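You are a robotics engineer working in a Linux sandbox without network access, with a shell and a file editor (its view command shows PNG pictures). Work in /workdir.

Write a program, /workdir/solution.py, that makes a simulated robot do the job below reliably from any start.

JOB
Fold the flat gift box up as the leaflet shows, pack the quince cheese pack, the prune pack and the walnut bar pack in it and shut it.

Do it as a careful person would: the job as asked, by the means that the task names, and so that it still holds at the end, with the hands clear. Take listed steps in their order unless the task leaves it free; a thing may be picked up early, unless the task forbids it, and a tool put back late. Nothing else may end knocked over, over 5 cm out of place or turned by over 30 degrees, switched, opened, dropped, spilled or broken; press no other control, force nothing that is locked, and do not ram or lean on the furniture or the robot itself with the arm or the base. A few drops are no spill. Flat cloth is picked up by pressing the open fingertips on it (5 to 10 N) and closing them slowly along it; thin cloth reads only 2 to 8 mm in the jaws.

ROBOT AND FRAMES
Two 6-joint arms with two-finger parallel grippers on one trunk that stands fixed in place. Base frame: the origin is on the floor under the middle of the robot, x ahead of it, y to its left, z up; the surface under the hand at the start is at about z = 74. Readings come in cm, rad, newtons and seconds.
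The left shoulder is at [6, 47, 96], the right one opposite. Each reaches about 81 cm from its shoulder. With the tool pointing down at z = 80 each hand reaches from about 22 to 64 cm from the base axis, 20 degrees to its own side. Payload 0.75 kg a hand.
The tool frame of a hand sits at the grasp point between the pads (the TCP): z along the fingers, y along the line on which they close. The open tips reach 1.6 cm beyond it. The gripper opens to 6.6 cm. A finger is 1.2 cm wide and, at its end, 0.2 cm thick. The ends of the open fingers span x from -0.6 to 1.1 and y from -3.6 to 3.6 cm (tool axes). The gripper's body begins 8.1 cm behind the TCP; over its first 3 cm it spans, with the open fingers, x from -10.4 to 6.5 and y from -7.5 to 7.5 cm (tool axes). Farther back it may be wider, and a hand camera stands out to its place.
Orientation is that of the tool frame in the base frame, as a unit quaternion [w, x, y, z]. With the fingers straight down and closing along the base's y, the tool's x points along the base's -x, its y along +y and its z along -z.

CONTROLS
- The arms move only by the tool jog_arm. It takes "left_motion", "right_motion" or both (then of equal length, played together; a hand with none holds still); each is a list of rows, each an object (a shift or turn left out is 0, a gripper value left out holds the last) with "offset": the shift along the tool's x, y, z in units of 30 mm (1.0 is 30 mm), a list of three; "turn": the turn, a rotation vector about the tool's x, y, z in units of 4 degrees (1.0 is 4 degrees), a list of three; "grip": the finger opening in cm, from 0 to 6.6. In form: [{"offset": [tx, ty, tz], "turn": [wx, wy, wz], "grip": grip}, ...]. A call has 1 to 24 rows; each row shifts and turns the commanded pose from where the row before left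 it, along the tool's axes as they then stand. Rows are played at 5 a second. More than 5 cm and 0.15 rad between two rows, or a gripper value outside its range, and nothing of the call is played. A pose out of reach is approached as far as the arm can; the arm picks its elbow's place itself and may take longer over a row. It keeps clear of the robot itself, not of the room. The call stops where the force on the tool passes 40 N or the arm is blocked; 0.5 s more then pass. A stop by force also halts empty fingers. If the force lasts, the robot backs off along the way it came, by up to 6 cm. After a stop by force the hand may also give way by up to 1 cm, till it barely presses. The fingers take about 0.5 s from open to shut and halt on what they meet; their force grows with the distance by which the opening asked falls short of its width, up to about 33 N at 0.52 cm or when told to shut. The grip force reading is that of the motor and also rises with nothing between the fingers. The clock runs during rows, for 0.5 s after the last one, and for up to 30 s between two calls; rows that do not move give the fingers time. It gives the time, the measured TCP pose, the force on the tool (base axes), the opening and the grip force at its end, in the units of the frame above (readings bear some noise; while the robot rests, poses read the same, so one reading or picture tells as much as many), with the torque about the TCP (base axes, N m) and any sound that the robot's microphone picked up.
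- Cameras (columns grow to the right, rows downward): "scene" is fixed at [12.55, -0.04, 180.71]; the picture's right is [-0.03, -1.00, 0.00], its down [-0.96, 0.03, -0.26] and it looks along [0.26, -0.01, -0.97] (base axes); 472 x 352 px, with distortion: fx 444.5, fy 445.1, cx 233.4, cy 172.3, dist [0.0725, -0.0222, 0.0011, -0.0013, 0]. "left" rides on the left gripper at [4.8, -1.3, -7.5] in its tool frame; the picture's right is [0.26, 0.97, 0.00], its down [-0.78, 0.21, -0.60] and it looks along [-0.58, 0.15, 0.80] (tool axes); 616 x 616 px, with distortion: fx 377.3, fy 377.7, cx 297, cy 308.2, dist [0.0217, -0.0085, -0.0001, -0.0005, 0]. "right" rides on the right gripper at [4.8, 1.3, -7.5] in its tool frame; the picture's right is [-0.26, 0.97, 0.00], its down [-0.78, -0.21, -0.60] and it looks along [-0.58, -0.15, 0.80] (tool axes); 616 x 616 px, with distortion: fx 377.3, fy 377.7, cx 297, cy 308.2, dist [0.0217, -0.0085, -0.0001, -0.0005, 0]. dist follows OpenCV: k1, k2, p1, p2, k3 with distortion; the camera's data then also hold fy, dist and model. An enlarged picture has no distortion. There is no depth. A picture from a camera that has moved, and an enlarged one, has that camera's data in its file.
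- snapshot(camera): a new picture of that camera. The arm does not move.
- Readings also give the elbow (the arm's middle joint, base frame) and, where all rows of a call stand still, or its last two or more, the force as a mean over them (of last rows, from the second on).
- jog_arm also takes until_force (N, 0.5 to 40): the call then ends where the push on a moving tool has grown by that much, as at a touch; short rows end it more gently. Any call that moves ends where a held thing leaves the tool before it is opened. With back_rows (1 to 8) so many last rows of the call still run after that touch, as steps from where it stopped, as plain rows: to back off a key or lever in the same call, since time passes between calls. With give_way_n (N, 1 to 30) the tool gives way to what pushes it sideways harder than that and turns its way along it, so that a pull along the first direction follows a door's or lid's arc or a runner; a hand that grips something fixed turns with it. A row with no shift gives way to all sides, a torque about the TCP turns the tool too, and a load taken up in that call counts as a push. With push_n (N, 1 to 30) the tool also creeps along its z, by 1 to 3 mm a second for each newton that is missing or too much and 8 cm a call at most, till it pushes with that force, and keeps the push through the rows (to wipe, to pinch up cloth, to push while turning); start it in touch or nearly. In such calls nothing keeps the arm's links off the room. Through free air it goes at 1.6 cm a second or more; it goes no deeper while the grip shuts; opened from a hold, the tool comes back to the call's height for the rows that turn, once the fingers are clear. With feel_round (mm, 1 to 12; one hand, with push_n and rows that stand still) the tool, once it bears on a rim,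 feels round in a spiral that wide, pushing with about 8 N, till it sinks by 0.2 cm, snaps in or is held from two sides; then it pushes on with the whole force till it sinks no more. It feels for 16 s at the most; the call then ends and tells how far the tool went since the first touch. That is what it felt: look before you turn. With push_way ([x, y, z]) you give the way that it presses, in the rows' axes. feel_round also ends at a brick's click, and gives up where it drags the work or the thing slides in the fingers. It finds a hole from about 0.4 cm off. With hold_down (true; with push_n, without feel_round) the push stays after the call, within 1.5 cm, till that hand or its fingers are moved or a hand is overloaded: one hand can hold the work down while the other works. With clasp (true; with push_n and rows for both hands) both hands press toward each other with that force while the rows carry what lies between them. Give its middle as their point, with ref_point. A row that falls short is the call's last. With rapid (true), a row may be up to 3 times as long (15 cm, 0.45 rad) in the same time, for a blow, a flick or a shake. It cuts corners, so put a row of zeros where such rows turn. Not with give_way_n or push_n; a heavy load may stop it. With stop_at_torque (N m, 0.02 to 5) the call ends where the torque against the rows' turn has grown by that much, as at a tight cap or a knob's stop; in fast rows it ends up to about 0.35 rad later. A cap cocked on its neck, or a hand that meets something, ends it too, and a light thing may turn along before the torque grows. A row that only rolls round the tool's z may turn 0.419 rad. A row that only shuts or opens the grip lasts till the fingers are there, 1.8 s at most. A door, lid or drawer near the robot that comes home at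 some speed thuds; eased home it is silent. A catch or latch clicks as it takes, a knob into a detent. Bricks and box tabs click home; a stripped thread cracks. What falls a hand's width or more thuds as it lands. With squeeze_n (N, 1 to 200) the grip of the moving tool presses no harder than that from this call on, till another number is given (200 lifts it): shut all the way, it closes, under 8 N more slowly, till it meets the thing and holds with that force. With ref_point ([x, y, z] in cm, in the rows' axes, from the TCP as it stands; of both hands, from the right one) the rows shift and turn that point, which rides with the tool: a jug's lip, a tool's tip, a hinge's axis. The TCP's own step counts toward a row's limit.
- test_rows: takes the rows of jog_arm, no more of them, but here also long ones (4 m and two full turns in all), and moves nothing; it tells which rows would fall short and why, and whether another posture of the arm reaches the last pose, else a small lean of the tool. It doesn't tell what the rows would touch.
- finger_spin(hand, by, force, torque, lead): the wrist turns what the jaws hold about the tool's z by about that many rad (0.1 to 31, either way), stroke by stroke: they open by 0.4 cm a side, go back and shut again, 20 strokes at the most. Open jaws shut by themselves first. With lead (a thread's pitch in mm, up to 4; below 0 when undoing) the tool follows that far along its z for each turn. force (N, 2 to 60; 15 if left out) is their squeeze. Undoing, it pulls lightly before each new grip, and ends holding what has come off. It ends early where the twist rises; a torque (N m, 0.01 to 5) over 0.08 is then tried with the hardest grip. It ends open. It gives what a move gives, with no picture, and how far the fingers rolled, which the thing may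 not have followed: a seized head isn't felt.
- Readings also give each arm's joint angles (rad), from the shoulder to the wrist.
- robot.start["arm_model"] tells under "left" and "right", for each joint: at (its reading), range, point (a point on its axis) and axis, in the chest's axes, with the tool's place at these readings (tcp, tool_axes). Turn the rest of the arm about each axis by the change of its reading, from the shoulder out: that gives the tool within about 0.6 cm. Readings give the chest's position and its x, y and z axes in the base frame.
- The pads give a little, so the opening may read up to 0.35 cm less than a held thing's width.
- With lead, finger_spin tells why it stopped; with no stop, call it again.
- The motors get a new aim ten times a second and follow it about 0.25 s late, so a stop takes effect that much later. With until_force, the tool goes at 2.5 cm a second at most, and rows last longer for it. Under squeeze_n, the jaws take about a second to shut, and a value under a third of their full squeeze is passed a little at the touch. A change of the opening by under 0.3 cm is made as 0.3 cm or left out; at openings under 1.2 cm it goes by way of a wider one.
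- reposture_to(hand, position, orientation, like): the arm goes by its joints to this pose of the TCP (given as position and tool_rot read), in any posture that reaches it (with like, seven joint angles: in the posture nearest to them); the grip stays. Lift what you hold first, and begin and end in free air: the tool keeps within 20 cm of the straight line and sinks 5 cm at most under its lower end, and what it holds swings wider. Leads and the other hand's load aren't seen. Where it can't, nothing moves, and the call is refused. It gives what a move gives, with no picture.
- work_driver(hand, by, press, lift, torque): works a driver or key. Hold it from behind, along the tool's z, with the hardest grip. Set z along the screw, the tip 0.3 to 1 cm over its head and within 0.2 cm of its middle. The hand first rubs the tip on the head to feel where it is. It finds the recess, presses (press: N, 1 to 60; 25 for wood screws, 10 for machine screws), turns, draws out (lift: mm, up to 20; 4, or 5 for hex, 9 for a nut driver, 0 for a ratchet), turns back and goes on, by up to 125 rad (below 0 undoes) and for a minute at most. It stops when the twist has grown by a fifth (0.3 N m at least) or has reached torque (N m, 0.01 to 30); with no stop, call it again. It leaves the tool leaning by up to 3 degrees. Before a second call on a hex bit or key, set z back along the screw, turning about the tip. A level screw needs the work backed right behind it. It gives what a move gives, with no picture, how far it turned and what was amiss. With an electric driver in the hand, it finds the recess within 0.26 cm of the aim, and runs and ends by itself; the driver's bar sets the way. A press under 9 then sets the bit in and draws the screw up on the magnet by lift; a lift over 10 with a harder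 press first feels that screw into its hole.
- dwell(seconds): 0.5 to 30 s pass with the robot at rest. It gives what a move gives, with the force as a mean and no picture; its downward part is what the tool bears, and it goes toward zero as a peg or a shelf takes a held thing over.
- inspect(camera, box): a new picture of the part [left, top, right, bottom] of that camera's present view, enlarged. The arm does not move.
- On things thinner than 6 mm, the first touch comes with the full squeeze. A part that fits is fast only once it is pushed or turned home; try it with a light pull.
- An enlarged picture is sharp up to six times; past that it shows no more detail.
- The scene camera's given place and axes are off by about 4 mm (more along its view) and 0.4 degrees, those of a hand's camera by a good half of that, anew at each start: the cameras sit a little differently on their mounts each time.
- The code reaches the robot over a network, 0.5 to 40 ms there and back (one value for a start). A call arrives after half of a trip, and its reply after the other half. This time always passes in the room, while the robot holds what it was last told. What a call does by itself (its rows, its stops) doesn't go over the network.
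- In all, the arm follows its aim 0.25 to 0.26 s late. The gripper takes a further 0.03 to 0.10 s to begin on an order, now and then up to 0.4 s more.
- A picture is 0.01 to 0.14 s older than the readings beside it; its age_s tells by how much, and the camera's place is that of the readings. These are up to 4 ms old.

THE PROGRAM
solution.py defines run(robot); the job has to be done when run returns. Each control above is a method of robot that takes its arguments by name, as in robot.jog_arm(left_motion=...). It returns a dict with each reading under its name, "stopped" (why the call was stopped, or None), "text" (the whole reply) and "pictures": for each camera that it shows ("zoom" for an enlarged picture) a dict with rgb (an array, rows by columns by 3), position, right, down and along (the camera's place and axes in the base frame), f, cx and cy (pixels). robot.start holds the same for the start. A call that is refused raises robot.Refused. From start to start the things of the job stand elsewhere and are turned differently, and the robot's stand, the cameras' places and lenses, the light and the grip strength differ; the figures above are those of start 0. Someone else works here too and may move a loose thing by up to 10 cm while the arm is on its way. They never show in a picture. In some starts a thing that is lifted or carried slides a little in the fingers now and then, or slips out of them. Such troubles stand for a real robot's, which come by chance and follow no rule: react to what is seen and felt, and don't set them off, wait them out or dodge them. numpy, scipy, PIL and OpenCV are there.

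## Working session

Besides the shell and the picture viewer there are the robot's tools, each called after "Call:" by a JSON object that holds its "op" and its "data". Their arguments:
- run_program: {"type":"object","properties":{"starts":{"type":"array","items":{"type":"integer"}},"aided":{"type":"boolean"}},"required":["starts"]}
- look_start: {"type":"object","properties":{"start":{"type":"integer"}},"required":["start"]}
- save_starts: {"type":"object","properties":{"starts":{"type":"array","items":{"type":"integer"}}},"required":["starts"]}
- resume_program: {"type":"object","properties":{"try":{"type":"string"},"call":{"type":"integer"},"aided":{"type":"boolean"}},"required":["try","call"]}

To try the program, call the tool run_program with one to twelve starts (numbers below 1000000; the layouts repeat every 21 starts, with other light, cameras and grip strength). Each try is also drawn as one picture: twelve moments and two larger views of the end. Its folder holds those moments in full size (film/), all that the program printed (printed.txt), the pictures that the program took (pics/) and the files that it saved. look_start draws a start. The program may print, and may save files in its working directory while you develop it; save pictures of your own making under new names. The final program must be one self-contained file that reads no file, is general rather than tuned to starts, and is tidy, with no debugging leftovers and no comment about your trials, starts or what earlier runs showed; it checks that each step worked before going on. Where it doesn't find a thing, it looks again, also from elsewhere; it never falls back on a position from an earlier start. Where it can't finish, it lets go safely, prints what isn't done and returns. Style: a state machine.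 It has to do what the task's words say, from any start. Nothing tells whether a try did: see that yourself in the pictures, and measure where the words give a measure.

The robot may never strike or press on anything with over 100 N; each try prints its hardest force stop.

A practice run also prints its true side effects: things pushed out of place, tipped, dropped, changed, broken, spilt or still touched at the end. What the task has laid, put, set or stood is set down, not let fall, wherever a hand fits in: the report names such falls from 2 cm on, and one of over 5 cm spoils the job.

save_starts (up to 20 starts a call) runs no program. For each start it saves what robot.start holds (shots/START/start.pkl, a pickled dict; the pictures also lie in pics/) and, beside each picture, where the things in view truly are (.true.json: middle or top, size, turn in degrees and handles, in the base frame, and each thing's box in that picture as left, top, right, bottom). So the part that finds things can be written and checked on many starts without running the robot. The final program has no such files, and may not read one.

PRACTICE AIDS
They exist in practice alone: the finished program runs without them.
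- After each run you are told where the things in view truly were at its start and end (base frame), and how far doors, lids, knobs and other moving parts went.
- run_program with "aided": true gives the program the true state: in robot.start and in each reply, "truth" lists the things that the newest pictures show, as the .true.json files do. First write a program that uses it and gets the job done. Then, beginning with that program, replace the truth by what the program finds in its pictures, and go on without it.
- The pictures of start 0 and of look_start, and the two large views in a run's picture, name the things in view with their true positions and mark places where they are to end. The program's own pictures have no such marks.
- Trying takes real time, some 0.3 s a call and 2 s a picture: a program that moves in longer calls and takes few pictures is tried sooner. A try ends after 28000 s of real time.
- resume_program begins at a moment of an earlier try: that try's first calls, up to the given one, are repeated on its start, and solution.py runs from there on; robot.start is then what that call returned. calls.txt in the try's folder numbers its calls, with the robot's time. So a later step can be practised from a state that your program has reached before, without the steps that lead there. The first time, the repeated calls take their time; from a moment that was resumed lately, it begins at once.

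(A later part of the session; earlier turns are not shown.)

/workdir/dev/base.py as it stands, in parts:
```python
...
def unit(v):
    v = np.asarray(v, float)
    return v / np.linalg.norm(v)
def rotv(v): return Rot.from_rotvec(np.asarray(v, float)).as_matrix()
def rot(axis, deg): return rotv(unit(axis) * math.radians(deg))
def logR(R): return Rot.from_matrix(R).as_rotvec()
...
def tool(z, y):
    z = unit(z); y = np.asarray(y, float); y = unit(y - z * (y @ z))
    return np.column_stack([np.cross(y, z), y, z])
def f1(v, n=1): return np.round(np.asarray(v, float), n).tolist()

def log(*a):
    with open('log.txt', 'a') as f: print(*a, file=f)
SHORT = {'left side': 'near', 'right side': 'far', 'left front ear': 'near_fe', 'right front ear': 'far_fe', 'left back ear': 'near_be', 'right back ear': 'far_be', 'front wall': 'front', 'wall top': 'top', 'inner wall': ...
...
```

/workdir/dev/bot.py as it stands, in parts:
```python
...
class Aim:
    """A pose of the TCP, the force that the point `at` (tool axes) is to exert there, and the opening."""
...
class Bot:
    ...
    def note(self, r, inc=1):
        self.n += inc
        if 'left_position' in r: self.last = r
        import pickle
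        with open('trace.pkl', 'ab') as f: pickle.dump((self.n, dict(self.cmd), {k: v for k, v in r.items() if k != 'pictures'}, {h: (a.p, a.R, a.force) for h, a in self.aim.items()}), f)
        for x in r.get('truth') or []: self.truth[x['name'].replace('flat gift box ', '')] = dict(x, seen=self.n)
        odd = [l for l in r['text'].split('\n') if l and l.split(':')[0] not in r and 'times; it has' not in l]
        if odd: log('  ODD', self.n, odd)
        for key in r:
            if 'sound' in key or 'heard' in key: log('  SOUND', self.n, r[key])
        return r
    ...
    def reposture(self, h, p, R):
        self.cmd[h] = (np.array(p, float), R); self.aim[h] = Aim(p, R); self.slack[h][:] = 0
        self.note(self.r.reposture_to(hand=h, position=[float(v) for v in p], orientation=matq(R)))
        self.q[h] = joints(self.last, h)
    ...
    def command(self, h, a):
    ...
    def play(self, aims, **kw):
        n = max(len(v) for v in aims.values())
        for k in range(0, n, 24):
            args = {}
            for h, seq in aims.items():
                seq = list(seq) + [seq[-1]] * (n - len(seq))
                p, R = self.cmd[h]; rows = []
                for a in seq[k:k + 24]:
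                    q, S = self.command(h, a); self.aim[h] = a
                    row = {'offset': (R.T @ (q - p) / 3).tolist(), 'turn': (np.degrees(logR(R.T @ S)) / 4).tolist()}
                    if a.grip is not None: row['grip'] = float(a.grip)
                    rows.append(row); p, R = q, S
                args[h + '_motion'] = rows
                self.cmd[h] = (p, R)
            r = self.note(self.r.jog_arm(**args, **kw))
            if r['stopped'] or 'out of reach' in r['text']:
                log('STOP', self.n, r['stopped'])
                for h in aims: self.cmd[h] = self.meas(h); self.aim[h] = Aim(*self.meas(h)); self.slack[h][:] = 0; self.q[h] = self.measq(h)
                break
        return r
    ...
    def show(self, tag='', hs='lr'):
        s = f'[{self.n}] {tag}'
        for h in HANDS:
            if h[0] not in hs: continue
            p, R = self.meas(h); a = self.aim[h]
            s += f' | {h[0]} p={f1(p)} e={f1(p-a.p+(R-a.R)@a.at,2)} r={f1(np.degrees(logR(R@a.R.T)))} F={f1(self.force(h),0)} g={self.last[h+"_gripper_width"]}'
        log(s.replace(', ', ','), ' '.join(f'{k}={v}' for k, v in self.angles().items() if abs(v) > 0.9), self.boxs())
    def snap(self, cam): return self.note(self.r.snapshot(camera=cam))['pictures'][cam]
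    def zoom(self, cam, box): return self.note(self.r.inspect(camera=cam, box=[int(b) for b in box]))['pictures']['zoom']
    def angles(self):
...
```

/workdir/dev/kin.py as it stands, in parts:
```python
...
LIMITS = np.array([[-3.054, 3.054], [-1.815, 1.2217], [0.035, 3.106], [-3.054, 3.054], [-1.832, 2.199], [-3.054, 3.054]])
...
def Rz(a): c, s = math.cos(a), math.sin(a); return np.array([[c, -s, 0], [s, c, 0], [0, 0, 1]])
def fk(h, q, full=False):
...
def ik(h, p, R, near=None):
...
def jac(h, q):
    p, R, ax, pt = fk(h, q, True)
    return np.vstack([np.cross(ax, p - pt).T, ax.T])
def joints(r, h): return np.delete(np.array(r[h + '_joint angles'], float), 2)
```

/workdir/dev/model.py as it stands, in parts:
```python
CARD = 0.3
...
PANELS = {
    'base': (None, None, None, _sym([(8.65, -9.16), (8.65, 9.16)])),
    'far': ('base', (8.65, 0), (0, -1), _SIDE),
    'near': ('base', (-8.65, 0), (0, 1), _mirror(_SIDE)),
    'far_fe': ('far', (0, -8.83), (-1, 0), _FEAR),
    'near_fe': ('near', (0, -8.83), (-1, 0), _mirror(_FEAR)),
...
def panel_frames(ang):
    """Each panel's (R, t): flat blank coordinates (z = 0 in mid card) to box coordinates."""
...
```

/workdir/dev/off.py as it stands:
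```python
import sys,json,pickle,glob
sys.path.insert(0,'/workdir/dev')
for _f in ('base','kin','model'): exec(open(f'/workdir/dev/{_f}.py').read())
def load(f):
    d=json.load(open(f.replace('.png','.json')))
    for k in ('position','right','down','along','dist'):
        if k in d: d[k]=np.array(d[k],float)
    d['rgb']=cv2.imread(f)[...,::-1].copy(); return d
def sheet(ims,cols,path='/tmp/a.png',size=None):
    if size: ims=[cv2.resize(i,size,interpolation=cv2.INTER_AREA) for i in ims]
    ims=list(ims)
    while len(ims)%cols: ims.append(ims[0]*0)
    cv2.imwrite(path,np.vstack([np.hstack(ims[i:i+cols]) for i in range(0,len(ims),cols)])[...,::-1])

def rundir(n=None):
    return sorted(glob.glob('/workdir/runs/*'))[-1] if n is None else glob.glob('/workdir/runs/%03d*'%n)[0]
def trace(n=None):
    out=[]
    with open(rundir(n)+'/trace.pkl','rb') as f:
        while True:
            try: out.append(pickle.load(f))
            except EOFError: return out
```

```bash
cd /workdir/dev; cat > e5.py <<'E'
def run(robot):
    b = Bot(robot)
    D=tool([0,0,-1],[0,1,0])
    t=b.truth['flat gift box']; c=np.array(t['centre'])
    b.reposture('left',[30,38,102],D); b.reposture('right',[30,-38,102],D)
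    b.snap('scene')
    rng=np.random.default_rng(1)
    for h,s in (('right',-1),('left',1)):
        k=0
        while k<14:
            p=np.array([rng.uniform(30,42),rng.uniform(-12,10) if h=='right' else rng.uniform(-3,28),rng.uniform(86,95)])
            z=unit([rng.uniform(-.4,.6),-s*rng.uniform(-.3,1.0),-1]); R=tool(z,rot([0,0,1],rng.uniform(-180,180))@[0,1,0])
            cam=p+R@[4.8,-1.3*s,-7.5]; v=R@[-.58,.15*s,.8]
            if v[2]>-.6: continue
            hit=cam+v*(74-cam[2])/v[2]
            if np.linalg.norm(hit[:2]-c[:2]-[0,3])>12: continue
            q=ik(h,p,R)
            if q is None or (q<LIMITS[:,0]+.2).any() or (q>LIMITS[:,1]-.15).any() or q[2]<.6 or q[4]<.3 or abs(q[3])>1.6: continue
            a=b.q[h].copy(); n=int(np.max(np.abs(q-a)/[.035,.035,.045,.06,.06,.1]))+2
            seq=[Aim(*fk(h,a+(q-a)*(i+1)/n)) for i in range(n)]
            if min(x.p[2] for x in seq)<84 or max(x.p[0] for x in seq)>46: continue
            b.play({h:seq}); b.show('',h[0]); b.snap(h); k+=1
        a=b.q[h].copy(); q=ik(h,np.array([30,38*s,102.]),D); n=int(np.max(np.abs(q-a)/[.035,.035,.045,.06,.06,.1]))+2
        b.play({h:[Aim(*fk(h,a+(q-a)*(i+1)/n)) for i in range(n)]})
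E
python3 - <<'E'
s=open('bot.py').read()
s=s.replace("""    def snap(self, cam): return self.note(self.r.snapshot(camera=cam))['pictures'][cam]
""","""    def keep(self, pic, cam):
        import pickle
        with open(f'pic{self.n}.pkl', 'wb') as f: pickle.dump(dict(pic, rgb=cv2.imencode('.png', pic['rgb'])[1], cam=cam), f)
        return pic
    def snap(self, cam): return self.keep(self.note(self.r.snapshot(camera=cam))['pictures'][cam], cam)
""").replace("return self.note(self.r.inspect(camera=cam, box=[int(b) for b in box]))['pictures']['zoom']","return self.keep(self.note(self.r.inspect(camera=cam, box=[int(b) for b in box]))['pictures']['zoom'], cam + '_zoom')")
open('bot.py','w').write(s)
s=open('off.py').read()
s+='''
def picn(n,run=None):
    d=pickle.load(open(rundir(run)+f'/pic{n}.pkl','rb')); d['rgb']=cv2.imdecode(d['rgb'],-1); return d
def picns(run=None): return sorted(int(f.split('pic')[-1][:-4]) for f in glob.glob(rundir(run)+'/pic*.pkl'))
'''
open('off.py','w').write(s)
E
cat > v <<'E'
#!/usr/bin/env python3
import sys,glob,os
exec(open('/workdir/dev/off.py').read())
a=sys.argv[1:]; run=None; W=460
while a and a[0][0] in 'rw':
    if a[0][0]=='r': run=int(a[0][1:])
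    else: W=int(a[0][1:])
    a=a[1:]
ns=picns(run)
if a: ns=[n for x in a for n in ns if int(x.split('-')[0])<=n<=int(x.split('-')[-1])]
ims=[]
for n in ns:
    p=picn(n,run); im=p['rgb']; s=W/max(im.shape[:2]); ims.append((cv2.resize(im,None,fx=s,fy=s,interpolation=cv2.INTER_AREA),f'{n} {p["cam"]}'))
Hh=max(i.shape[0] for i,_ in ims); out=[]
for im,n in ims:
    o=np.zeros((Hh,W,3),np.uint8); o[:im.shape[0],:min(W,im.shape[1])]=im[:,:W]; cv2.putText(o,n,(4,16),0,.55,(255,255,0),2); out.append(o)
sheet(out,min(len(out),max(1,1900//W)))
print(rundir(run),ns)
E
./mk base.py kin.py model.py bot.py e5.py
```

```text
(no output)
```

Call:
{"op": "run_program", "data": {"starts": [5,0,18], "aided": true}}

```text
start 5: the program crashed; ended at 38 s after 19 calls; force stops 0; side effects: none; picture: runs/009_start5/film.png
truly, at the start (base frame, cm): flat gift box middle [33.8, 5.1, 74.1], turned -8.0 degrees; quince cheese pack middle [29.9, -26.1, 75.1], turned -164.0 degrees; flat gift box inside top [33.8, 5.3, 74.3], turned -8.0 degrees; prune pack middle [32.3, -41.4, 75.1], turned -73.0 degrees; walnut bar pack middle [42.2, -21.0, 75.0], turned 80.0 degrees; flat gift box front wall middle [32.1, -6.5, 74.1], turned to -0.0 degrees (shut 90.0, open 0.0); flat gift box wall top middle [31.7, -9.3, 74.1], turned to -0.0 degrees (shut 90.0, open 0.0); flat gift box left front ear middle [21.0, -4.9, 74.1], turned to -0.0 degrees (shut 90.0, open 0.0); flat gift box left side middle [22.6, 6.7, 74.1], turned to 0.0 degrees (shut 90.0, open 0.0); flat gift box inner wall middle [31.3, -12.1, 74.1], turned to 0.0 degrees (shut 90.0, open 0.0); flat gift box right front ear middle [43.2, -8.1, 74.1], turned to -0.0 degrees (shut 90.0, open 0.0);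 flat gift box right side middle [44.9, 3.6, 74.1], turned to 0.0 degrees (shut 90.0, open 0.0); flat gift box back wall middle [35.4, 16.8, 74.1], turned to -0.0 degrees (shut 90.0, open 0.0); flat gift box left back ear middle [24.3, 18.3, 74.1], turned to 0.0 degrees (shut 90.0, open 0.0); flat gift box right back ear middle [46.5, 15.1, 74.1], turned to 0.0 degrees (shut 90.0, open 0.0); flat gift box lid middle [37.0, 27.9, 74.1], turned to 0.0 degrees (shut 90.0, open 0.0)
truly, at the end (base frame, cm): flat gift box middle [33.8, 5.1, 74.1], turned -8.0 degrees; quince cheese pack middle [29.9, -26.1, 75.1], turned -164.0 degrees; flat gift box inside top [33.8, 5.3, 74.3], turned -8.0 degrees; prune pack middle [32.3, -41.4, 75.1], turned -73.0 degrees; walnut bar pack middle [42.2, -21.0, 75.0], turned 80.0 degrees; flat gift box front wall middle [32.1, -6.5, 74.1], turned to -0.0 degrees (shut 90.0, open 0.0); flat gift box wall top middle [31.7, -9.3, 74.1], turned to -0.0 degrees (shut 90.0, open 0.0); flat gift box inner wall middle [31.3, -12.1, 74.1], turned to 0.0 degrees (shut 90.0, open 0.0); flat gift box left front ear middle [21.0, -4.9, 74.1], turned to -0.0 degrees (shut 90.0, open 0.0); flat gift box right front ear middle [43.2, -8.1, 74.1], turned to -0.0 degrees (shut 90.0, open 0.0); flat gift box left side middle [22.6, 6.7, 74.1], turned to 0.0 degrees (shut 90.0, open 0.0); flat gift box right side middle [44.9, 3.6, 74.1], turned to 0.0 degrees (shut 90.0, open 0.0); flat gift box back wall middle [35.4, 16.8, 74.1], turned to -0.0 degrees (shut 90.0, open 0.0); flat gift box left back ear middle [24.3, 18.3, 74.1], turned to 0.0 degrees (shut 90.0, open 0.0); flat gift box right back ear middle [46.5, 15.1, 74.1], turned to 0.0 degrees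 (shut 90.0, open 0.0); flat gift box lid flap middle [38.5, 38.5, 74.1], turned to 0.0 degrees (shut 90.0, open 0.0)
truly, parts that move: flat gift box front wall turns from 90 (shut) to 0 (open) degrees: -0 at the start, -0 to -0 on the way, -0 at the end; flat gift box wall top turns from 90 (shut) to 0 (open) degrees: -0 at the start, -0 to -0 on the way, -0 at the end; flat gift box left front ear turns from 90 (shut) to 0 (open) degrees: -0 at the start, -0 to -0 on the way, -0 at the end; flat gift box left side turns from 90 (shut) to 0 (open) degrees: 0 at the start, 0 to 0 on the way, 0 at the end; flat gift box inner wall turns from 90 (shut) to 0 (open) degrees: 0 at the start, 0 to 0 on the way, 0 at the end; flat gift box right front ear turns from 90 (shut) to 0 (open) degrees: -0 at the start, -0 to -0 on the way, -0 at the end; flat gift box right side turns from 90 (shut) to 0 (open) degrees: 0 at the start, 0 to 0 on the way, 0 at the end; flat gift box back wall turns from 90 (shut) to 0 (open) degrees: -0 at the start, -0 to -0 on the way, -0 at the end
Traceback (most recent call last):
  File "solution.py", line 229, in run
    b.play({h:seq}); b.show('',h[0]); b.snap(h); k+=1
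    ~~~~~~^^^^^^^^^
  File "solution.py", line 182, in play
    r = self.note(self.r.jog_arm(**args, **kw))
                  ~~~~~~~~~~~~~~^^^^^^^^^^^^^^
Refused: row 1 steps farther than a row can; nothing moved

start 0: the program crashed; ended at 47 s after 23 calls; force stops 0; side effects: none; picture: runs/009_start0/film.png
truly, at the start (base frame, cm): flat gift box middle [38.2, 10.6, 74.1], turned 9.0 degrees; quince cheese pack middle [41.9, -20.7, 75.1], turned -172.0 degrees; flat gift box inside top [38.2, 10.8, 74.3], turned 9.0 degrees; prune pack middle [57.0, -29.3, 75.1], turned -85.0 degrees; walnut bar pack middle [33.6, -25.4, 75.0], turned -78.0 degrees; flat gift box left side middle [27.2, 8.9, 74.1], turned to 0.0 degrees (shut 90.0, open 0.0); flat gift box front wall middle [40.1, -1.0, 74.1], turned to -0.0 degrees (shut 90.0, open 0.0); flat gift box back wall middle [36.4, 22.2, 74.1], turned to -0.0 degrees (shut 90.0, open 0.0); flat gift box left front ear middle [29.0, -2.7, 74.1], turned to -0.0 degrees (shut 90.0, open 0.0); flat gift box left back ear middle [25.4, 20.4, 74.1], turned to 0.0 degrees (shut 90.0, open 0.0); flat gift box wall top middle [40.5, -3.8, 74.1], turned to -0.0 degrees (shut 90.0, open 0.0); flat gift box right side middle [49.3, 12.4, 74.1], turned to 0.0 degrees (shut 90.0, open 0.0); flat gift box inner wall middle [41.0, -6.6, 74.1], turned to 0.0 degrees (shut 90.0, open 0.0); flat gift box right front ear middle [51.1, 0.8, 74.1], turned to -0.0 degrees (shut 90.0, open 0.0); flat gift box right back ear middle [47.5, 23.9, 74.1], turned to 0.0 degrees (shut 90.0, open 0.0); flat gift box lid middle [34.7, 33.3, 74.1], turned to 0.0 degrees (shut 90.0, open 0.0)
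truly, at the end (base frame, cm): flat gift box middle [38.2, 10.6, 74.1], turned 9.0 degrees; quince cheese pack middle [41.9, -20.7, 75.1], turned -172.0 degrees; flat gift box inside top [38.2, 10.8, 74.3], turned 9.0 degrees; prune pack middle [57.0, -29.3, 75.1], turned -85.0 degrees; walnut bar pack middle [33.6, -25.4, 75.0], turned -78.0 degrees; flat gift box front wall middle [40.1, -1.0, 74.1], turned to -0.0 degrees (shut 90.0, open 0.0); flat gift box left front ear middle [29.0, -2.7, 74.1], turned to -0.0 degrees (shut 90.0, open 0.0); flat gift box left side middle [27.2, 8.9, 74.1], turned to 0.0 degrees (shut 90.0, open 0.0); flat gift box wall top middle [40.5, -3.8, 74.1], turned to -0.0 degrees (shut 90.0, open 0.0); flat gift box inner wall middle [41.0, -6.6, 74.1], turned to 0.0 degrees (shut 90.0, open 0.0); flat gift box right front ear middle [51.1, 0.8, 74.1], turned to -0.0 degrees (shut 90.0, open 0.0); flat gift box right side middle [49.3, 12.4, 74.1], turned to 0.0 degrees (shut 90.0, open 0.0); flat gift box back wall middle [36.4, 22.2, 74.1], turned to -0.0 degrees (shut 90.0, open 0.0); flat gift box left back ear middle [25.4, 20.4, 74.1], turned to 0.0 degrees (shut 90.0, open 0.0); flat gift box right back ear middle [47.5, 23.9, 74.1], turned to 0.0 degrees (shut 90.0, open 0.0); flat gift box lid flap middle [33.0, 43.9, 74.1], turned to 0.0 degrees (shut 90.0, open 0.0)
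truly, parts that move: flat gift box left side turns from 90 (shut) to 0 (open) degrees: 0 at the start, 0 to 0 on the way, 0 at the end; flat gift box front wall turns from 90 (shut) to 0 (open) degrees: -0 at the start, -0 to -0 on the way, -0 at the end; flat gift box back wall turns from 90 (shut) to 0 (open) degrees: -0 at the start, -0 to -0 on the way, -0 at the end; flat gift box left front ear turns from 90 (shut) to 0 (open) degrees: -0 at the start, -0 to -0 on the way, -0 at the end; flat gift box left back ear turns from 90 (shut) to 0 (open) degrees: 0 at the start, 0 to 0 on the way, 0 at the end; flat gift box wall top turns from 90 (shut) to 0 (open) degrees: -0 at the start, -0 to -0 on the way, -0 at the end; flat gift box right side turns from 90 (shut) to 0 (open) degrees: 0 at the start, 0 to 0 on the way, 0 at the end; flat gift box inner wall turns from 90 (shut) to 0 (open) degrees: 0 at the start, 0 to 0 on the way, 0 at the end
Traceback (most recent call last):
  File "solution.py", line 229, in run
    b.play({h:seq}); b.show('',h[0]); b.snap(h); k+=1
    ~~~~~~^^^^^^^^^
  File "solution.py", line 182, in play
    r = self.note(self.r.jog_arm(**args, **kw))
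                  ~~~~~~~~~~~~~~^^^^^^^^^^^^^^
Refused: row 1 steps farther than a row can; nothing moved

start 18: the program crashed; ended at 43 s after 20 calls; force stops 0; side effects: none; picture: runs/009_start18/film.png
truly, at the start (base frame, cm): flat gift box middle [36.9, 8.2, 74.1], turned 2.0 degrees; quince cheese pack middle [35.8, -31.6, 75.1], turned -73.0 degrees; flat gift box inside top [36.9, 8.4, 74.3], turned 2.0 degrees; prune pack middle [28.4, -18.6, 75.1], turned -156.0 degrees; walnut bar pack middle [44.8, -29.8, 75.0], turned -92.0 degrees; flat gift box left side middle [25.7, 7.8, 74.1], turned to 0.0 degrees (shut 90.0, open 0.0); flat gift box left front ear middle [26.1, -3.9, 74.1], turned to -0.0 degrees (shut 90.0, open 0.0); flat gift box front wall middle [37.3, -3.5, 74.1], turned to -0.0 degrees (shut 90.0, open 0.0); flat gift box wall top middle [37.4, -6.4, 74.1], turned to -0.0 degrees (shut 90.0, open 0.0); flat gift box left back ear middle [25.3, 19.5, 74.1], turned to 0.0 degrees (shut 90.0, open 0.0); flat gift box inner wall middle [37.5, -9.2, 74.1], turned to 0.0 degrees (shut 90.0, open 0.0); flat gift box back wall middle [36.5, 19.9, 74.1], turned to -0.0 degrees (shut 90.0, open 0.0); flat gift box right side middle [48.1, 8.6, 74.1], turned to 0.0 degrees (shut 90.0, open 0.0); flat gift box right front ear middle [48.5, -3.2, 74.1], turned to -0.0 degrees (shut 90.0, open 0.0); flat gift box right back ear middle [47.7, 20.3, 74.1], turned to 0.0 degrees (shut 90.0, open 0.0); flat gift box left lid wing middle [25.9, 31.1, 74.1], turned to 0.0 degrees (shut 90.0, open 0.0)
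truly, at the end (base frame, cm): flat gift box middle [36.9, 8.2, 74.1], turned 2.0 degrees; quince cheese pack middle [35.8, -31.6, 75.1], turned -73.0 degrees; flat gift box inside top [36.9, 8.4, 74.3], turned 2.0 degrees; prune pack middle [28.4, -18.6, 75.1], turned -156.0 degrees; walnut bar pack middle [44.8, -29.8, 75.0], turned -92.0 degrees; flat gift box left front ear middle [26.1, -3.9, 74.1], turned to -0.0 degrees (shut 90.0, open 0.0); flat gift box front wall middle [37.3, -3.5, 74.1], turned to -0.0 degrees (shut 90.0, open 0.0); flat gift box wall top middle [37.4, -6.4, 74.1], turned to -0.0 degrees (shut 90.0, open 0.0); flat gift box inner wall middle [37.5, -9.2, 74.1], turned to 0.0 degrees (shut 90.0, open 0.0); flat gift box left side middle [25.7, 7.8, 74.1], turned to 0.0 degrees (shut 90.0, open 0.0); flat gift box right front ear middle [48.5, -3.2, 74.1], turned to -0.0 degrees (shut 90.0, open 0.0); flat gift box right side middle [48.1, 8.6, 74.1], turned to 0.0 degrees (shut 90.0, open 0.0); flat gift box left back ear middle [25.3, 19.5, 74.1], turned to 0.0 degrees (shut 90.0, open 0.0); flat gift box back wall middle [36.5, 19.9, 74.1], turned to -0.0 degrees (shut 90.0, open 0.0); flat gift box lid flap middle [35.8, 41.9, 74.1], turned to 0.0 degrees (shut 90.0, open 0.0); flat gift box left lid wing middle [25.9, 31.1, 74.1], turned to 0.0 degrees (shut 90.0, open 0.0)
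truly, parts that move: flat gift box left side turns from 90 (shut) to 0 (open) degrees: 0 at the start, 0 to 0 on the way, 0 at the end; flat gift box left front ear turns from 90 (shut) to 0 (open) degrees: -0 at the start, -0 to -0 on the way, -0 at the end; flat gift box front wall turns from 90 (shut) to 0 (open) degrees: -0 at the start, -0 to -0 on the way, -0 at the end; flat gift box wall top turns from 90 (shut) to 0 (open) degrees: -0 at the start, -0 to -0 on the way, -0 at the end; flat gift box left back ear turns from 90 (shut) to 0 (open) degrees: 0 at the start, 0 to 0 on the way, 0 at the end; flat gift box inner wall turns from 90 (shut) to 0 (open) degrees: 0 at the start, 0 to 0 on the way, 0 at the end; flat gift box back wall turns from 90 (shut) to 0 (open) degrees: -0 at the start, -0 to -0 on the way, -0 at the end; flat gift box right side turns from 90 (shut) to 0 (open) degrees: 0 at the start, 0 to 0 on the way, 0 at the end
Traceback (most recent call last):
  File "solution.py", line 229, in run
    b.play({h:seq}); b.show('',h[0]); b.snap(h); k+=1
    ~~~~~~^^^^^^^^^
  File "solution.py", line 182, in play
    r = self.note(self.r.jog_arm(**args, **kw))
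                  ~~~~~~~~~~~~~~^^^^^^^^^^^^^^
Refused: row 1 steps farther than a row can; nothing moved
```

```bash
cd /workdir/dev; cat > see.py <<'E'
HINGES = [n for n in PANELS if n != 'base']
SLOTS = [[(s * 2.9, -8.69), (s * 6.55, -8.69), (s * 6.55, -8.22), (s * 2.9, -8.22)][::-s] for s in (1, -1)]
def inside(poly, x, y):
    poly = np.asarray(poly); ax, ay = poly[:, 0, None], poly[:, 1, None]
    bx, by = np.roll(ax, -1, 0), np.roll(ay, -1, 0)
    cross = ((ay > y) != (by > y)) & (x < (bx - ax) * (y - ay) / (by - ay + 1e-12) + ax)
    return cross.sum(0) % 2 == 1
def rim_samples(gap=0.45):
    """Points along the panels' edges: panel, place, outward normal, and whether a crease runs there."""
    rows = []
    for k, (name, (_, _, _, poly)) in enumerate(PANELS.items()):
        for loop in [poly] + (SLOTS if name == 'base' else []):
            for a, b in zip(loop, loop[1:] + loop[:1]):
                a, b = np.array(a), np.array(b); L = np.linalg.norm(b - a)
                n = np.array([b[1] - a[1], a[0] - b[0]]) / L
                m = max(1, int(L / gap))
                if L > 0.6: rows += [(k, *(a + (b - a) * (i + .5) / m), *n) for i in range(m)]
    rows = np.array(rows); k = rows[:, 0].astype(int); P, N = rows[:, 1:3], rows[:, 3:5]
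    other = np.full(len(k), -1)
    for j, (_, _, _, poly) in enumerate(PANELS.values()):
        other[inside(poly, *(P + N * 0.06).T) & (k != j)] = j
    other[(k == 0) & (np.abs(P[:, 0]) < 7) & (np.abs(P[:, 1]) < 9)] = -1
    return k, P, N, other
RIM = rim_samples()
class Box:
    def __init__(self, x, y, yaw, z=74.15):
        self.p = np.array([x, y, z], float); self.R = Rz(yaw); self.ang = {n: 0.0 for n in HINGES}
    def copy(self):
        b = Box(0, 0, 0); b.p, b.R, b.ang = self.p.copy(), self.R.copy(), dict(self.ang); return b
    @property
    def yaw(self): return math.atan2(self.R[1, 0], self.R[0, 0])
    def frames(self):
        f = panel_frames(self.ang)
        return np.array([self.R @ f[n][0] for n in PANELS]), np.array([self.p + self.R @ f[n][1] for n in PANELS])
    def point(self, name, x, y, z=0.0):
        R, t = panel_frames(self.ang)[name]
        return self.p + self.R @ (R @ [x, y, z] + t)
class View:
    """A picture with its camera's place; `fix` is the correction (turn about `pivot`, shift) of that place."""
    def __init__(self, pic, pivot=None, sigma=(0.5, 0.01)):
        self.pic = pic; self.R0 = np.column_stack([pic['right'], pic['down'], pic['along']]); self.p0 = np.array(pic['position'], float)
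        self.pivot = self.p0 if pivot is None else np.array(pivot, float)
        self.fix = np.zeros(6); self.prior = np.zeros(6); self.sigma = np.repeat(sigma, 3)
        rgb = cv2.GaussianBlur(pic['rgb'].astype(np.float32), (0, 0), 0.8) + 6
        self.warm = np.log(rgb[..., 0] / rgb[..., 2]); self.light = np.log(rgb[..., 0] + rgb[..., 1])
        self.h, self.w = self.warm.shape
    def place(self, fix=None):
        fix = self.fix if fix is None else fix; Q = rotv(fix[3:])
        return self.pivot + Q @ (self.p0 - self.pivot) + fix[:3], Q @ self.R0
    def project(self, P, fix=None):
        p, R = self.place(fix); C = (np.atleast_2d(P) - p) @ R; pic = self.pic
        z = np.maximum(C[:, 2], 0.5); x, y = C[:, 0] / z, C[:, 1] / z
        if 'dist' in pic:
            k1, k2, p1, p2, k3 = pic['dist']; r2 = np.minimum(x * x + y * y, 2.0); k = 1 + r2 * (k1 + r2 * (k2 + r2 * k3))
            x, y = x * k + 2 * p1 * x * y + p2 * (r2 + 2 * x * x), y * k + p1 * (r2 + 2 * y * y) + 2 * p2 * x * y
        return np.column_stack([pic['f'] * x + pic['cx'], pic.get('fy', pic['f']) * y + pic['cy']])
    def rays(self, u):
        pic = self.pic; u = np.atleast_2d(np.asarray(u, float))
        K = np.array([[pic['f'], 0, pic['cx']], [0, pic.get('fy', pic['f']), pic['cy']], [0, 0, 1]])
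        xy = cv2.undistortPoints(u[:, None, :], K, np.array(pic.get('dist', np.zeros(5)), float))[:, 0]
        return np.column_stack([xy, np.ones(len(xy))]) @ self.place()[1].T
    def on_plane(self, u, z):
        p = self.place()[0]; d = self.rays(u)
        return p + d * ((z - p[2]) / d[:, 2])[:, None]
    def sample(self, img, u):
        u = u.astype(np.float32)
        return cv2.remap(img, u[..., 0], u[..., 1], cv2.INTER_LINEAR, borderMode=cv2.BORDER_REPLICATE)
def ray_hits(Rs, ts, eye, P):
    """For each panel, the fraction of the way from eye to P at which the ray passes through it (inf if it doesn't)."""
    out = np.full((len(Rs), len(P)), np.inf)
    for j, (_, _, _, poly) in enumerate(PANELS.values()):
        o = (eye - ts[j]) @ Rs[j]; d = (P - eye) @ Rs[j]
        s = -o[2] / np.where(np.abs(d[:, 2]) < 1e-9, 1e-9, d[:, 2])
        ok = (s > 0) & inside(poly, o[0] + s * d[:, 0], o[1] + s * d[:, 1])
        out[j, ok] = s[ok]
    return out
def visible_rim(box, view):
    """The rim points in sight: panel, place in it, picture point, picture normal, and whether card lies behind."""
    k, P, N, other = RIM; Rs, ts = box.frames(); eye, cam = view.place()
    L = np.column_stack([P, np.zeros(len(P))]); W = np.einsum('nij,nj->ni', Rs[k], L) + ts[k]
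    out = np.einsum('nij,nj->ni', Rs[k][:, :, :2], N); up = Rs[k][:, :, 2]; along = np.cross(up, out)
    side = np.cross(along, W - eye); side /= np.linalg.norm(side, axis=1)[:, None]
    side *= np.sign((side * out).sum(1))[:, None]
    L[:, 2] = np.sign((side * up).sum(1)) * CARD / 2; W = W + up * L[:, 2:]
    u = view.project(W); n = view.project(W + side * 0.05) - u; t = view.project(W + along * 0.05) - u
    t /= np.linalg.norm(t, axis=1)[:, None] + 1e-9; t = np.column_stack([t[:, 1], -t[:, 0]]); n = t * np.sign((t * n).sum(1))[:, None]
    ok = ((W - eye) @ cam[:, 2] > 3) & (u > 4).all(1) & (u[:, 0] < view.w - 5) & (u[:, 1] < view.h - 5)
    depth = np.linalg.norm(W - eye, axis=1)
    hits = ray_hits(Rs, ts, eye, W + side * 0.1); hits[k, np.arange(len(k))] = np.inf
    ok &= ~((hits.min(0) - 1) * depth < -0.25)
    backed = np.isfinite(ray_hits(Rs, ts, eye, W + side * 0.2)).any(0) | np.isfinite(ray_hits(Rs, ts, eye, W + side * 0.6)).any(0)
    bent = np.abs((Rs[k][:, :, 2] * Rs[other][:, :, 2]).sum(1)) < 0.8
    ok &= (other < 0) | (bent & (~backed | (other > k)))
    ok &= ~(backed & (np.abs(hits.min(0) - 1) * depth < 0.5) & (other < 0) & (np.abs(up[:, 2]) > 0.95))
    return k[ok], L[ok], u[ok], n[ok], backed[ok]
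def find_edges(view, u, n, backed, reach):
    """Seeks the card's edge along each normal; gives the offset in pixels and a weight."""
    s = np.arange(-reach - 3, reach + 4, 1.0); line = u[:, None, :] + n[:, None, :] * s[None, :, None]
    warm, light = view.sample(view.warm, line), view.sample(view.light, line)
    mid = slice(3, -3); near = np.exp(-0.5 * (s[mid] / (0.8 * reach + 1)) ** 2)
    drop = warm[:, 2:-4] - warm[:, 4:-2]
    clear = (warm[:, :-6] > 0.1) & (warm[:, 6:] < -0.1) & (warm[:, :-6] - warm[:, 6:] > 0.45)
    step = np.abs(light[:, 2:-4] - light[:, 4:-2])
    both = (warm[:, :-6] > 0.25) & (warm[:, 6:] > 0.25) & (step > 0.04)
    raw = np.where(backed[:, None], step, drop)
    score = np.where(backed[:, None], np.minimum(step, 0.3) * both, drop * clear) * near
    score *= (line[:, mid] > 2).all(2) & (line[:, mid, 0] < view.w - 3) & (line[:, mid, 1] < view.h - 3)
    score[:, 1:-1] *= (raw[:, 1:-1] >= raw[:, :-2]) & (raw[:, 1:-1] >= raw[:, 2:]); score[:, [0, -1]] = 0
    i = np.clip(score.argmax(1), 1, score.shape[1] - 2); r = np.arange(len(u))
    a, b, c = raw[r, i - 1], raw[r, i], raw[r, i + 1]
    off = s[mid][i] + np.clip(0.5 * (a - c) / np.minimum(a - 2 * b + c, -1e-6), -0.5, 0.5)
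    return off, (score[r, i] > 0) * np.where(backed, 0.4, 1.0)
def fit(box, views, free, reaches=(30, 20, 12, 8, 5, 4, 3), cameras=True):
    """Fits the box (free: name -> sigma, of x, y, yaw and hinges) and the cameras' places to the card's edges."""
    names = list(free); nb = len(names); start = box.copy()
    def made(v):
        b = start.copy()
        for name, d in zip(names, v):
            if name in ('x', 'y', 'z'): b.p['xyz'.index(name)] += d
            elif name == 'yaw': b.R = Rz(math.radians(d)) @ b.R
            else: b.ang[name] += d
        return b
    v = np.zeros(nb); sigma = np.concatenate([[free[n] for n in names]] + [w.sigma for w in views if cameras])
    for reach in reaches:
        b = made(v); seen = []
        for w in views:
            k, L, u, n, backed = visible_rim(b, w)
            if len(k) == 0: seen.append(None); continue
            off, wt = find_edges(w, u, n, backed, reach)
            wt = wt * (~backed | (reach <= 12))
            seen.append((k, L, u + n * off[:, None], n, wt, backed))
        for inner in range(3):
            Rs, ts = made(v).frames(); moved = [made(v + 1e-2 * e).frames() for e in np.eye(nb)]
            H = np.diag(1 / sigma ** 2); g = -np.concatenate([v] + [w.fix - w.prior for w in views if cameras]) / sigma ** 2
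            for i, (w, sn) in enumerate(zip(views, seen)):
                if sn is None: continue
                k, L, target, n, wt, _ = sn
                def miss(Rs, ts, fix): return ((w.project(np.einsum('nij,nj->ni', Rs[k], L) + ts[k], fix) - target) * n).sum(1)
                r = miss(Rs, ts, w.fix); J = np.zeros((len(k), len(sigma)))
                for j, m in enumerate(moved): J[:, j] = (miss(*m, w.fix) - r) / 1e-2
                for j in range(6 * cameras): J[:, nb + 6 * i + j] = (miss(Rs, ts, w.fix + 1e-4 * np.eye(6)[j]) - r) / 1e-4
                scale = max(0.7, reach / (2 + 2 * inner)); W = wt / (1 + (r / scale) ** 2) ** 2 / (3 * max(1, reach / 6)) ** 2
                H += J.T @ (J * W[:, None]); g -= J.T @ (W * r); w.match = (k, target, r, wt, sn[5])
            d = np.linalg.solve(H, g); v += d[:nb]
            for i, w in enumerate(views if cameras else []): w.fix = w.fix + d[nb + 6 * i:nb + 6 * i + 6]
    cov = np.linalg.inv(H)
    for i, w in enumerate(views if cameras else []): w.cov = cov[nb + 6 * i:nb + 6 * i + 6, nb + 6 * i:nb + 6 * i + 6]
    return made(v), dict(zip(names, np.sqrt(np.diag(cov))))
E
python3 - <<'E'
s=open('off.py').read()
s=s.replace("('base','kin','model')","('base','kin','model','see')")
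s=s.replace("def rundir(n=None):\n","def rundir(n=None):\n    if isinstance(n,str): return '/workdir/runs/'+n\n")
s+='''
def draw(box,w):
    im=w.pic['rgb'].copy(); k,L,u,n,backed=visible_rim(box,w)
    for p,b in zip(u,backed): cv2.circle(im,tuple(np.round(p).astype(int)),1,(0,255,255) if b else (255,0,0),-1)
    if hasattr(w,'match'):
        k,t,r,wt,bk=w.match
        for p in t[(wt>0)&(np.abs(r)<1.5)]: cv2.circle(im,tuple(np.round(p).astype(int)),1,(0,255,0),-1)
    return im
def truebox(r,box=None):
    T={x['name'].replace('flat gift box ',''):x for x in r['truth']}
    if 'flat gift box' not in T: return box
    c=T['flat gift box']['centre']; b=Box(c[0],c[1],math.radians(T['flat gift box']['yaw']))
    for k,x in T.items():
        if 'now' in x: b.ang[SHORT[k]]=x['now']
    return b
'''
open('off.py','w').write(s)
s=open('bot.py').read()
s=s.replace("""        n = max(len(v) for v in aims.values())
        for k in range(0, n, 24):
            args = {}
            for h, seq in aims.items():
                seq = list(seq) + [seq[-1]] * (n - len(seq))
                p, R = self.cmd[h]; rows = []
                for a in seq[k:k + 24]:
                    q, S = self.command(h, a); self.aim[h] = a
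                    row = {'offset': (R.T @ (q - p) / 3).tolist(), 'turn': (np.degrees(logR(R.T @ S)) / 4).tolist()}
                    if a.grip is not None: row['grip'] = float(a.grip)
                    rows.append(row); p, R = q, S
                args[h + '_motion'] = rows
                self.cmd[h] = (p, R)
""","""        rows = {h: [] for h in aims}
        for i in range(max(len(v) for v in aims.values())):
            steps = {}
            for h, seq in aims.items():
                a = self.aim[h] = seq[min(i, len(seq) - 1)]
                (p, R), (q, S) = self.cmd[h], self.command(h, a)
                steps[h] = (p, R, q - p, logR(R.T @ S), a.grip); self.cmd[h] = (q, S)
            m = max(max(1, math.ceil(np.linalg.norm(d) / 4.5), math.ceil(np.linalg.norm(w) / 0.14)) for _, _, d, w, _ in steps.values())
            for h, (p, R, d, w, grip) in steps.items():
                for j in range(m):
                    row = {'offset': ((R @ rotv(w * j / m)).T @ d / m / 3).tolist(), 'turn': (np.degrees(w) / m / 4).tolist()}
                    if grip is not None: row['grip'] = float(grip)
                    rows[h].append(row)
        for k in range(0, len(rows[h]), 24):
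            args = {h + '_motion': v[k:k + 24] for h, v in rows.items()}
""")
open('bot.py','w').write(s)
E
cat > /tmp/t.py <<'E'
exec(open('/workdir/dev/off.py').read())
np.set_printoptions(linewidth=200,suppress=True)
ims=[]
for run in ('009_start5','009_start0','009_start18'):
    T={t[0]:t for t in trace(run)}; box=truebox(T[0][2])
    for n in picns(run):
        p=picn(n,run); h=p['cam']; r=T[n][2]
        if h=='scene':
            w=View(p); b2,sd=fit(box,[w],{'x':1,'y':1,'yaw':2},cameras=False,reaches=(8,5,3,3)); print(run,'scene',f1(b2.p-box.p,2),math.degrees(b2.yaw),math.degrees(box.yaw)); box.R=b2.R; continue
        tcp=np.array(r[h+'_position']); w=View(p,tcp,(0.8,0.05)); fit(box,[w],{})
        k,t,res,wt,bk=w.match; q=joints(r,h); J=jac(h,q)
        print(n,f1(w.fix[:3],2),f1(np.degrees(w.fix[3:])),'sd',f1(np.sqrt(np.diag(w.cov))[:3],2),int(((wt>0)&(abs(res)<1.5)).sum()),len(k),'q',f1(q),'dq',np.round(np.linalg.solve(J,w.fix)*1000))
        ims.append(draw(box,w))
sheet(ims[:3]+ims[8:10]+ims[-3:],4,size=(460,460))
E
python3 /tmp/t.py
```

```text
009_start5 scene [-0.2, -0.72, 0.0] -7.614871271154639 -8.0Traceback (most recent call last):
  File "/tmp/t.py", line 10, in <module>
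    tcp=np.array(r[h+'_position']); w=View(p,tcp,(0.8,0.05)); fit(box,[w],{})
                 ~^^^^^^^^^^^^^^^
KeyError: 'right_position'
```

View /tmp/a.png

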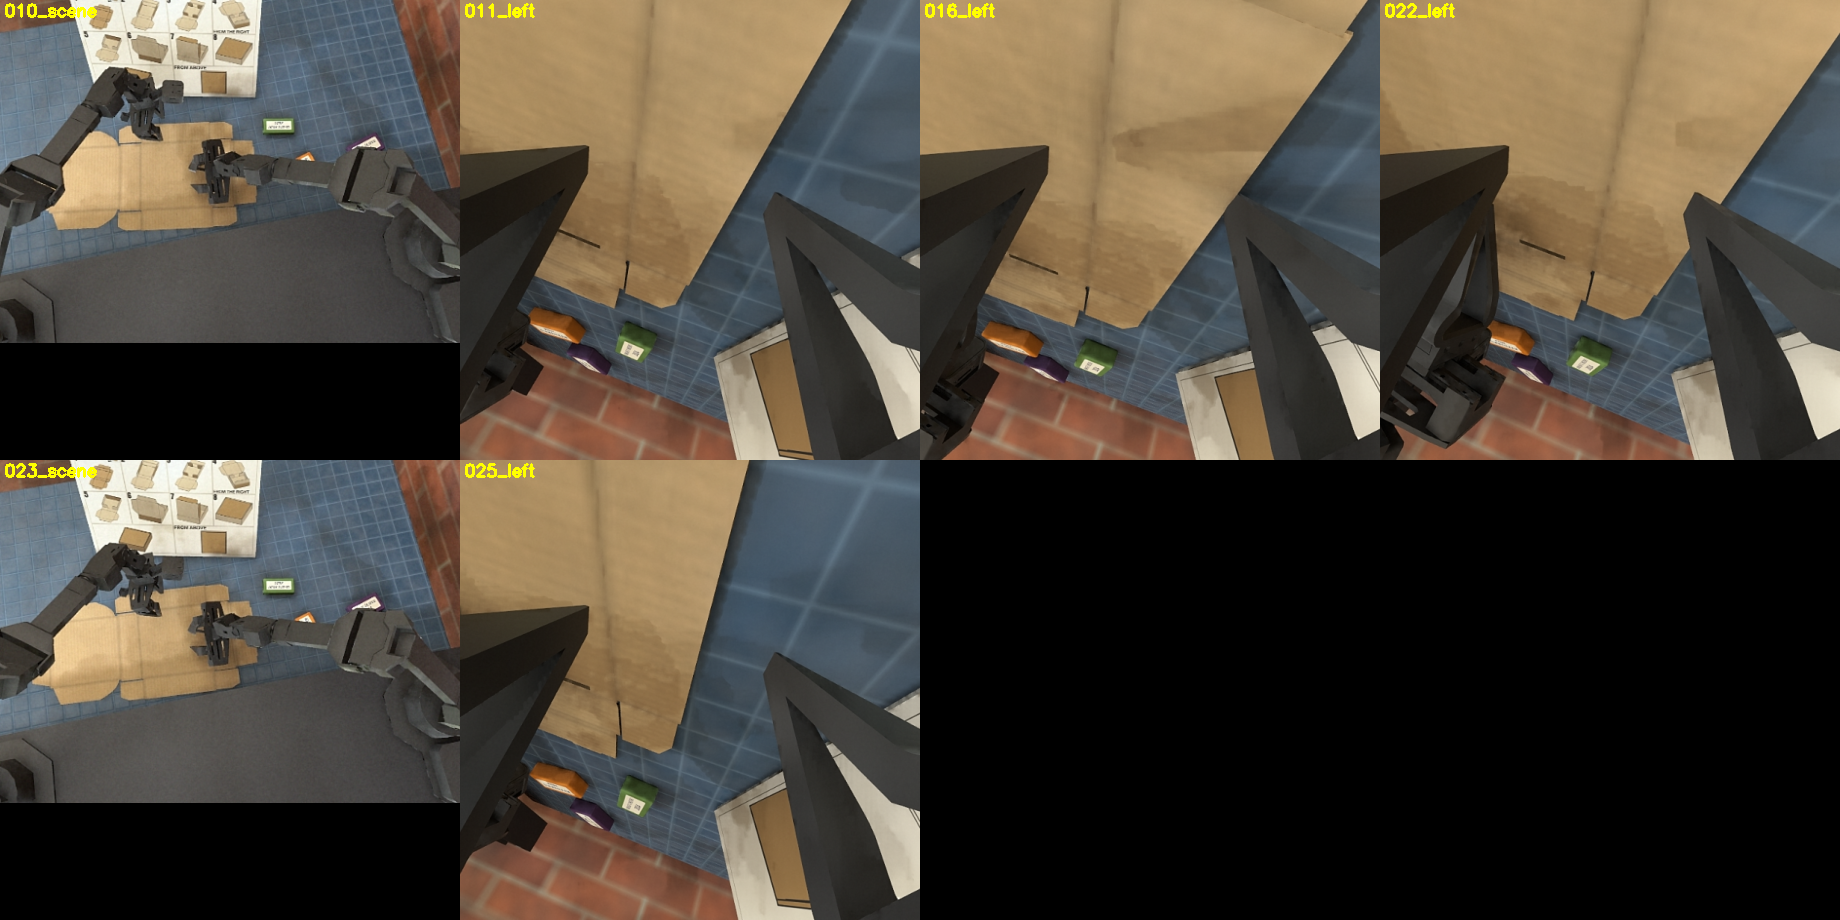

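```bash
cd /workdir/dev; python3 - <<'E'
s=open('off.py').read()
s=s.replace("            try: out.append(pickle.load(f))\n","            try:\n                t=pickle.load(f)\n                if out and 'left_position' not in t[2]: t[2].update({k:v for k,v in out[-1][2].items() if k not in t[2]})\n                out.append(t)\n")
open('off.py','w').write(s)
E
python3 /tmp/t.py
```

```text
009_start5 scene [-0.2, -0.72, 0.0] -7.614871271154639 -8.0
5 [-0.2, 0.21, -0.52] [-4.8, -3.2, 6.7] sd [0.13, 0.07, 0.1] 282 466 q [0.9, 0.2, 1.9, 0.1, 0.5, -1.8] dq [ 21.  20. -23. -80.  35. -59.]
8 [0.25, 0.05, 0.35] [-3.8, -3.7, 3.6] sd [0.21, 0.2, 0.11] 157 293 q [1.2, 0.9, 0.7, -0.4, 1.5, -0.7] dq [ 22.  32. -55. -80.  45. -60.]
11 [0.1, -0.03, -0.06] [-1.5, 0.2, 0.2] sd [0.47, 0.57, 0.28] 13 370 q [0.9, 0.9, 0.8, 0.5, 1.1, 2.5] dq [  2.  22. -50. -27.  42.  29.]
13 [-0.07, -0.28, 0.24] [-1.4, 0.6, 1.2] sd [0.67, 0.61, 0.71] 10 296 q [0.9, 0.8, 0.9, 0.3, 1.2, 2.7] dq [ -1.  14. -39.  -9.  55.  -5.]
16 [0.1, 0.04, -0.43] [-3.9, -2.3, 4.4] sd [0.06, 0.05, 0.09] 246 418 q [0.8, 1.0, 0.7, 0.2, 1.7, -0.9] dq [  31.   58. -107.  -85.   75.  -24.]
18 [0.55, -0.56, -0.59] [-1.0, -2.0, 4.1] sd [0.29, 0.3, 0.23] 80 282 q [1.1, 0.4, 1.7, -0.4, 0.7, -1.6] dq [-11.  -5.  39. -41. -51. -48.]
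009_start0 scene [0.23, -0.27, 0.0] 9.08686085126767 9.0
6 [-0.24, -0.29, -0.37] [-1.3, -1.2, 3.9] sd [0.13, 0.07, 0.09] 164 338 q [0.7, 0.7, 1.2, 0.7, 1.2, 0.3] dq [  5.  16. -28. -37.  40. -33.]
8 [-0.01, -0.04, -0.14] [-2.9, -1.3, 3.5] sd [0.13, 0.04, 0.09] 341 444 q [0.9, 0.2, 1.9, 0.0, 0.5, -1.8] dq [  6.   9. -19. -34.  36. -42.]
11 [0.21, -0.15, 0.31] [-2.9, -1.2, 2.1] sd [0.13, 0.16, 0.1] 270 388 q [1.2, 0.9, 0.7, -0.4, 1.5, -0.7] dq [  7.  32. -64. -33.  59. -53.]
14 [-0.06, -0.25, -0.33] [-1.6, -1.5, 3.2] sd [0.19, 0.32, 0.08] 168 268 q [0.9, 0.9, 0.8, 0.5, 1.1, 2.5] dq [  3.  19. -39. -31.  45. -32.]
17 [0.15, -0.26, 0.03] [-1.8, -0.3, 3.1] sd [0.08, 0.03, 0.06] 335 477 q [0.8, 1.0, 0.6, 0.2, 1.7, -0.9] dq [  8.  39. -78. -35.  66. -29.]
20 [-0.03, -0.32, -0.23] [-1.9, -1.6, 3.4] sd [0.16, 0.24, 0.12] 182 331 q [1.1, 0.8, 1.0, 0.3, 1.1, 1.8] dq [  3.  13. -27. -27.  42. -43.]
22 [0.24, -0.24, 0.2] [-2.0, -0.4, 3.0] sd [0.19, 0.19, 0.16] 90 180 q [1.1, 0.8, 1.0, 0.1, 1.2, 1.2] dq [ -0.  18. -45. -18.  55. -46.]
009_start18 scene [0.07, 1.42, 0.0] 1.69792330192427 2.0
6 [0.04, 0.52, -0.34] [-1.1, 0.9, -4.5] sd [0.21, 0.09, 0.08] 137 292 q [0.7, 0.7, 1.2, 0.7, 1.2, 0.3] dq [ 11.  -3.  15.  -3. -45.  81.]
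8 [-0.19, 0.49, -0.01] [2.2, 1.1, -3.9] sd [0.15, 0.04, 0.08] 317 434 q [0.9, 0.2, 1.9, 0.0, 0.5, -1.8] dq [ 12.   2.   6. -12. -27. 100.]
11 [-0.21, 0.57, -0.1] [2.7, -0.9, -4.0] sd [0.14, 0.15, 0.1] 224 325 q [1.2, 0.9, 0.7, -0.4, 1.5, -0.7] dq [  8.   4.  -2.  -3. -20.  90.]
14 [0.1, 0.38, -0.19] [-0.2, 1.5, -4.5] sd [0.17, 0.27, 0.09] 197 299 q [0.9, 0.9, 0.8, 0.5, 1.1, 2.4] dq [  7.  -1.   9.  -8. -33.  85.]
17 [-0.32, 0.57, -0.22] [-0.7, -1.2, -5.0] sd [0.08, 0.03, 0.06] 322 462 q [0.8, 1.0, 0.7, 0.2, 1.7, -0.9] dq [ 12. -27.  55.  -2. -57.  90.]
19 [-0.16, 0.08, 0.15] [0.6, 0.7, -2.9] sd [0.41, 0.75, 0.51] 78 224 q [1.1, 0.4, 1.7, -0.4, 0.7, -1.6] dq [  5.   3. -13.   5.  22.  50.]
```

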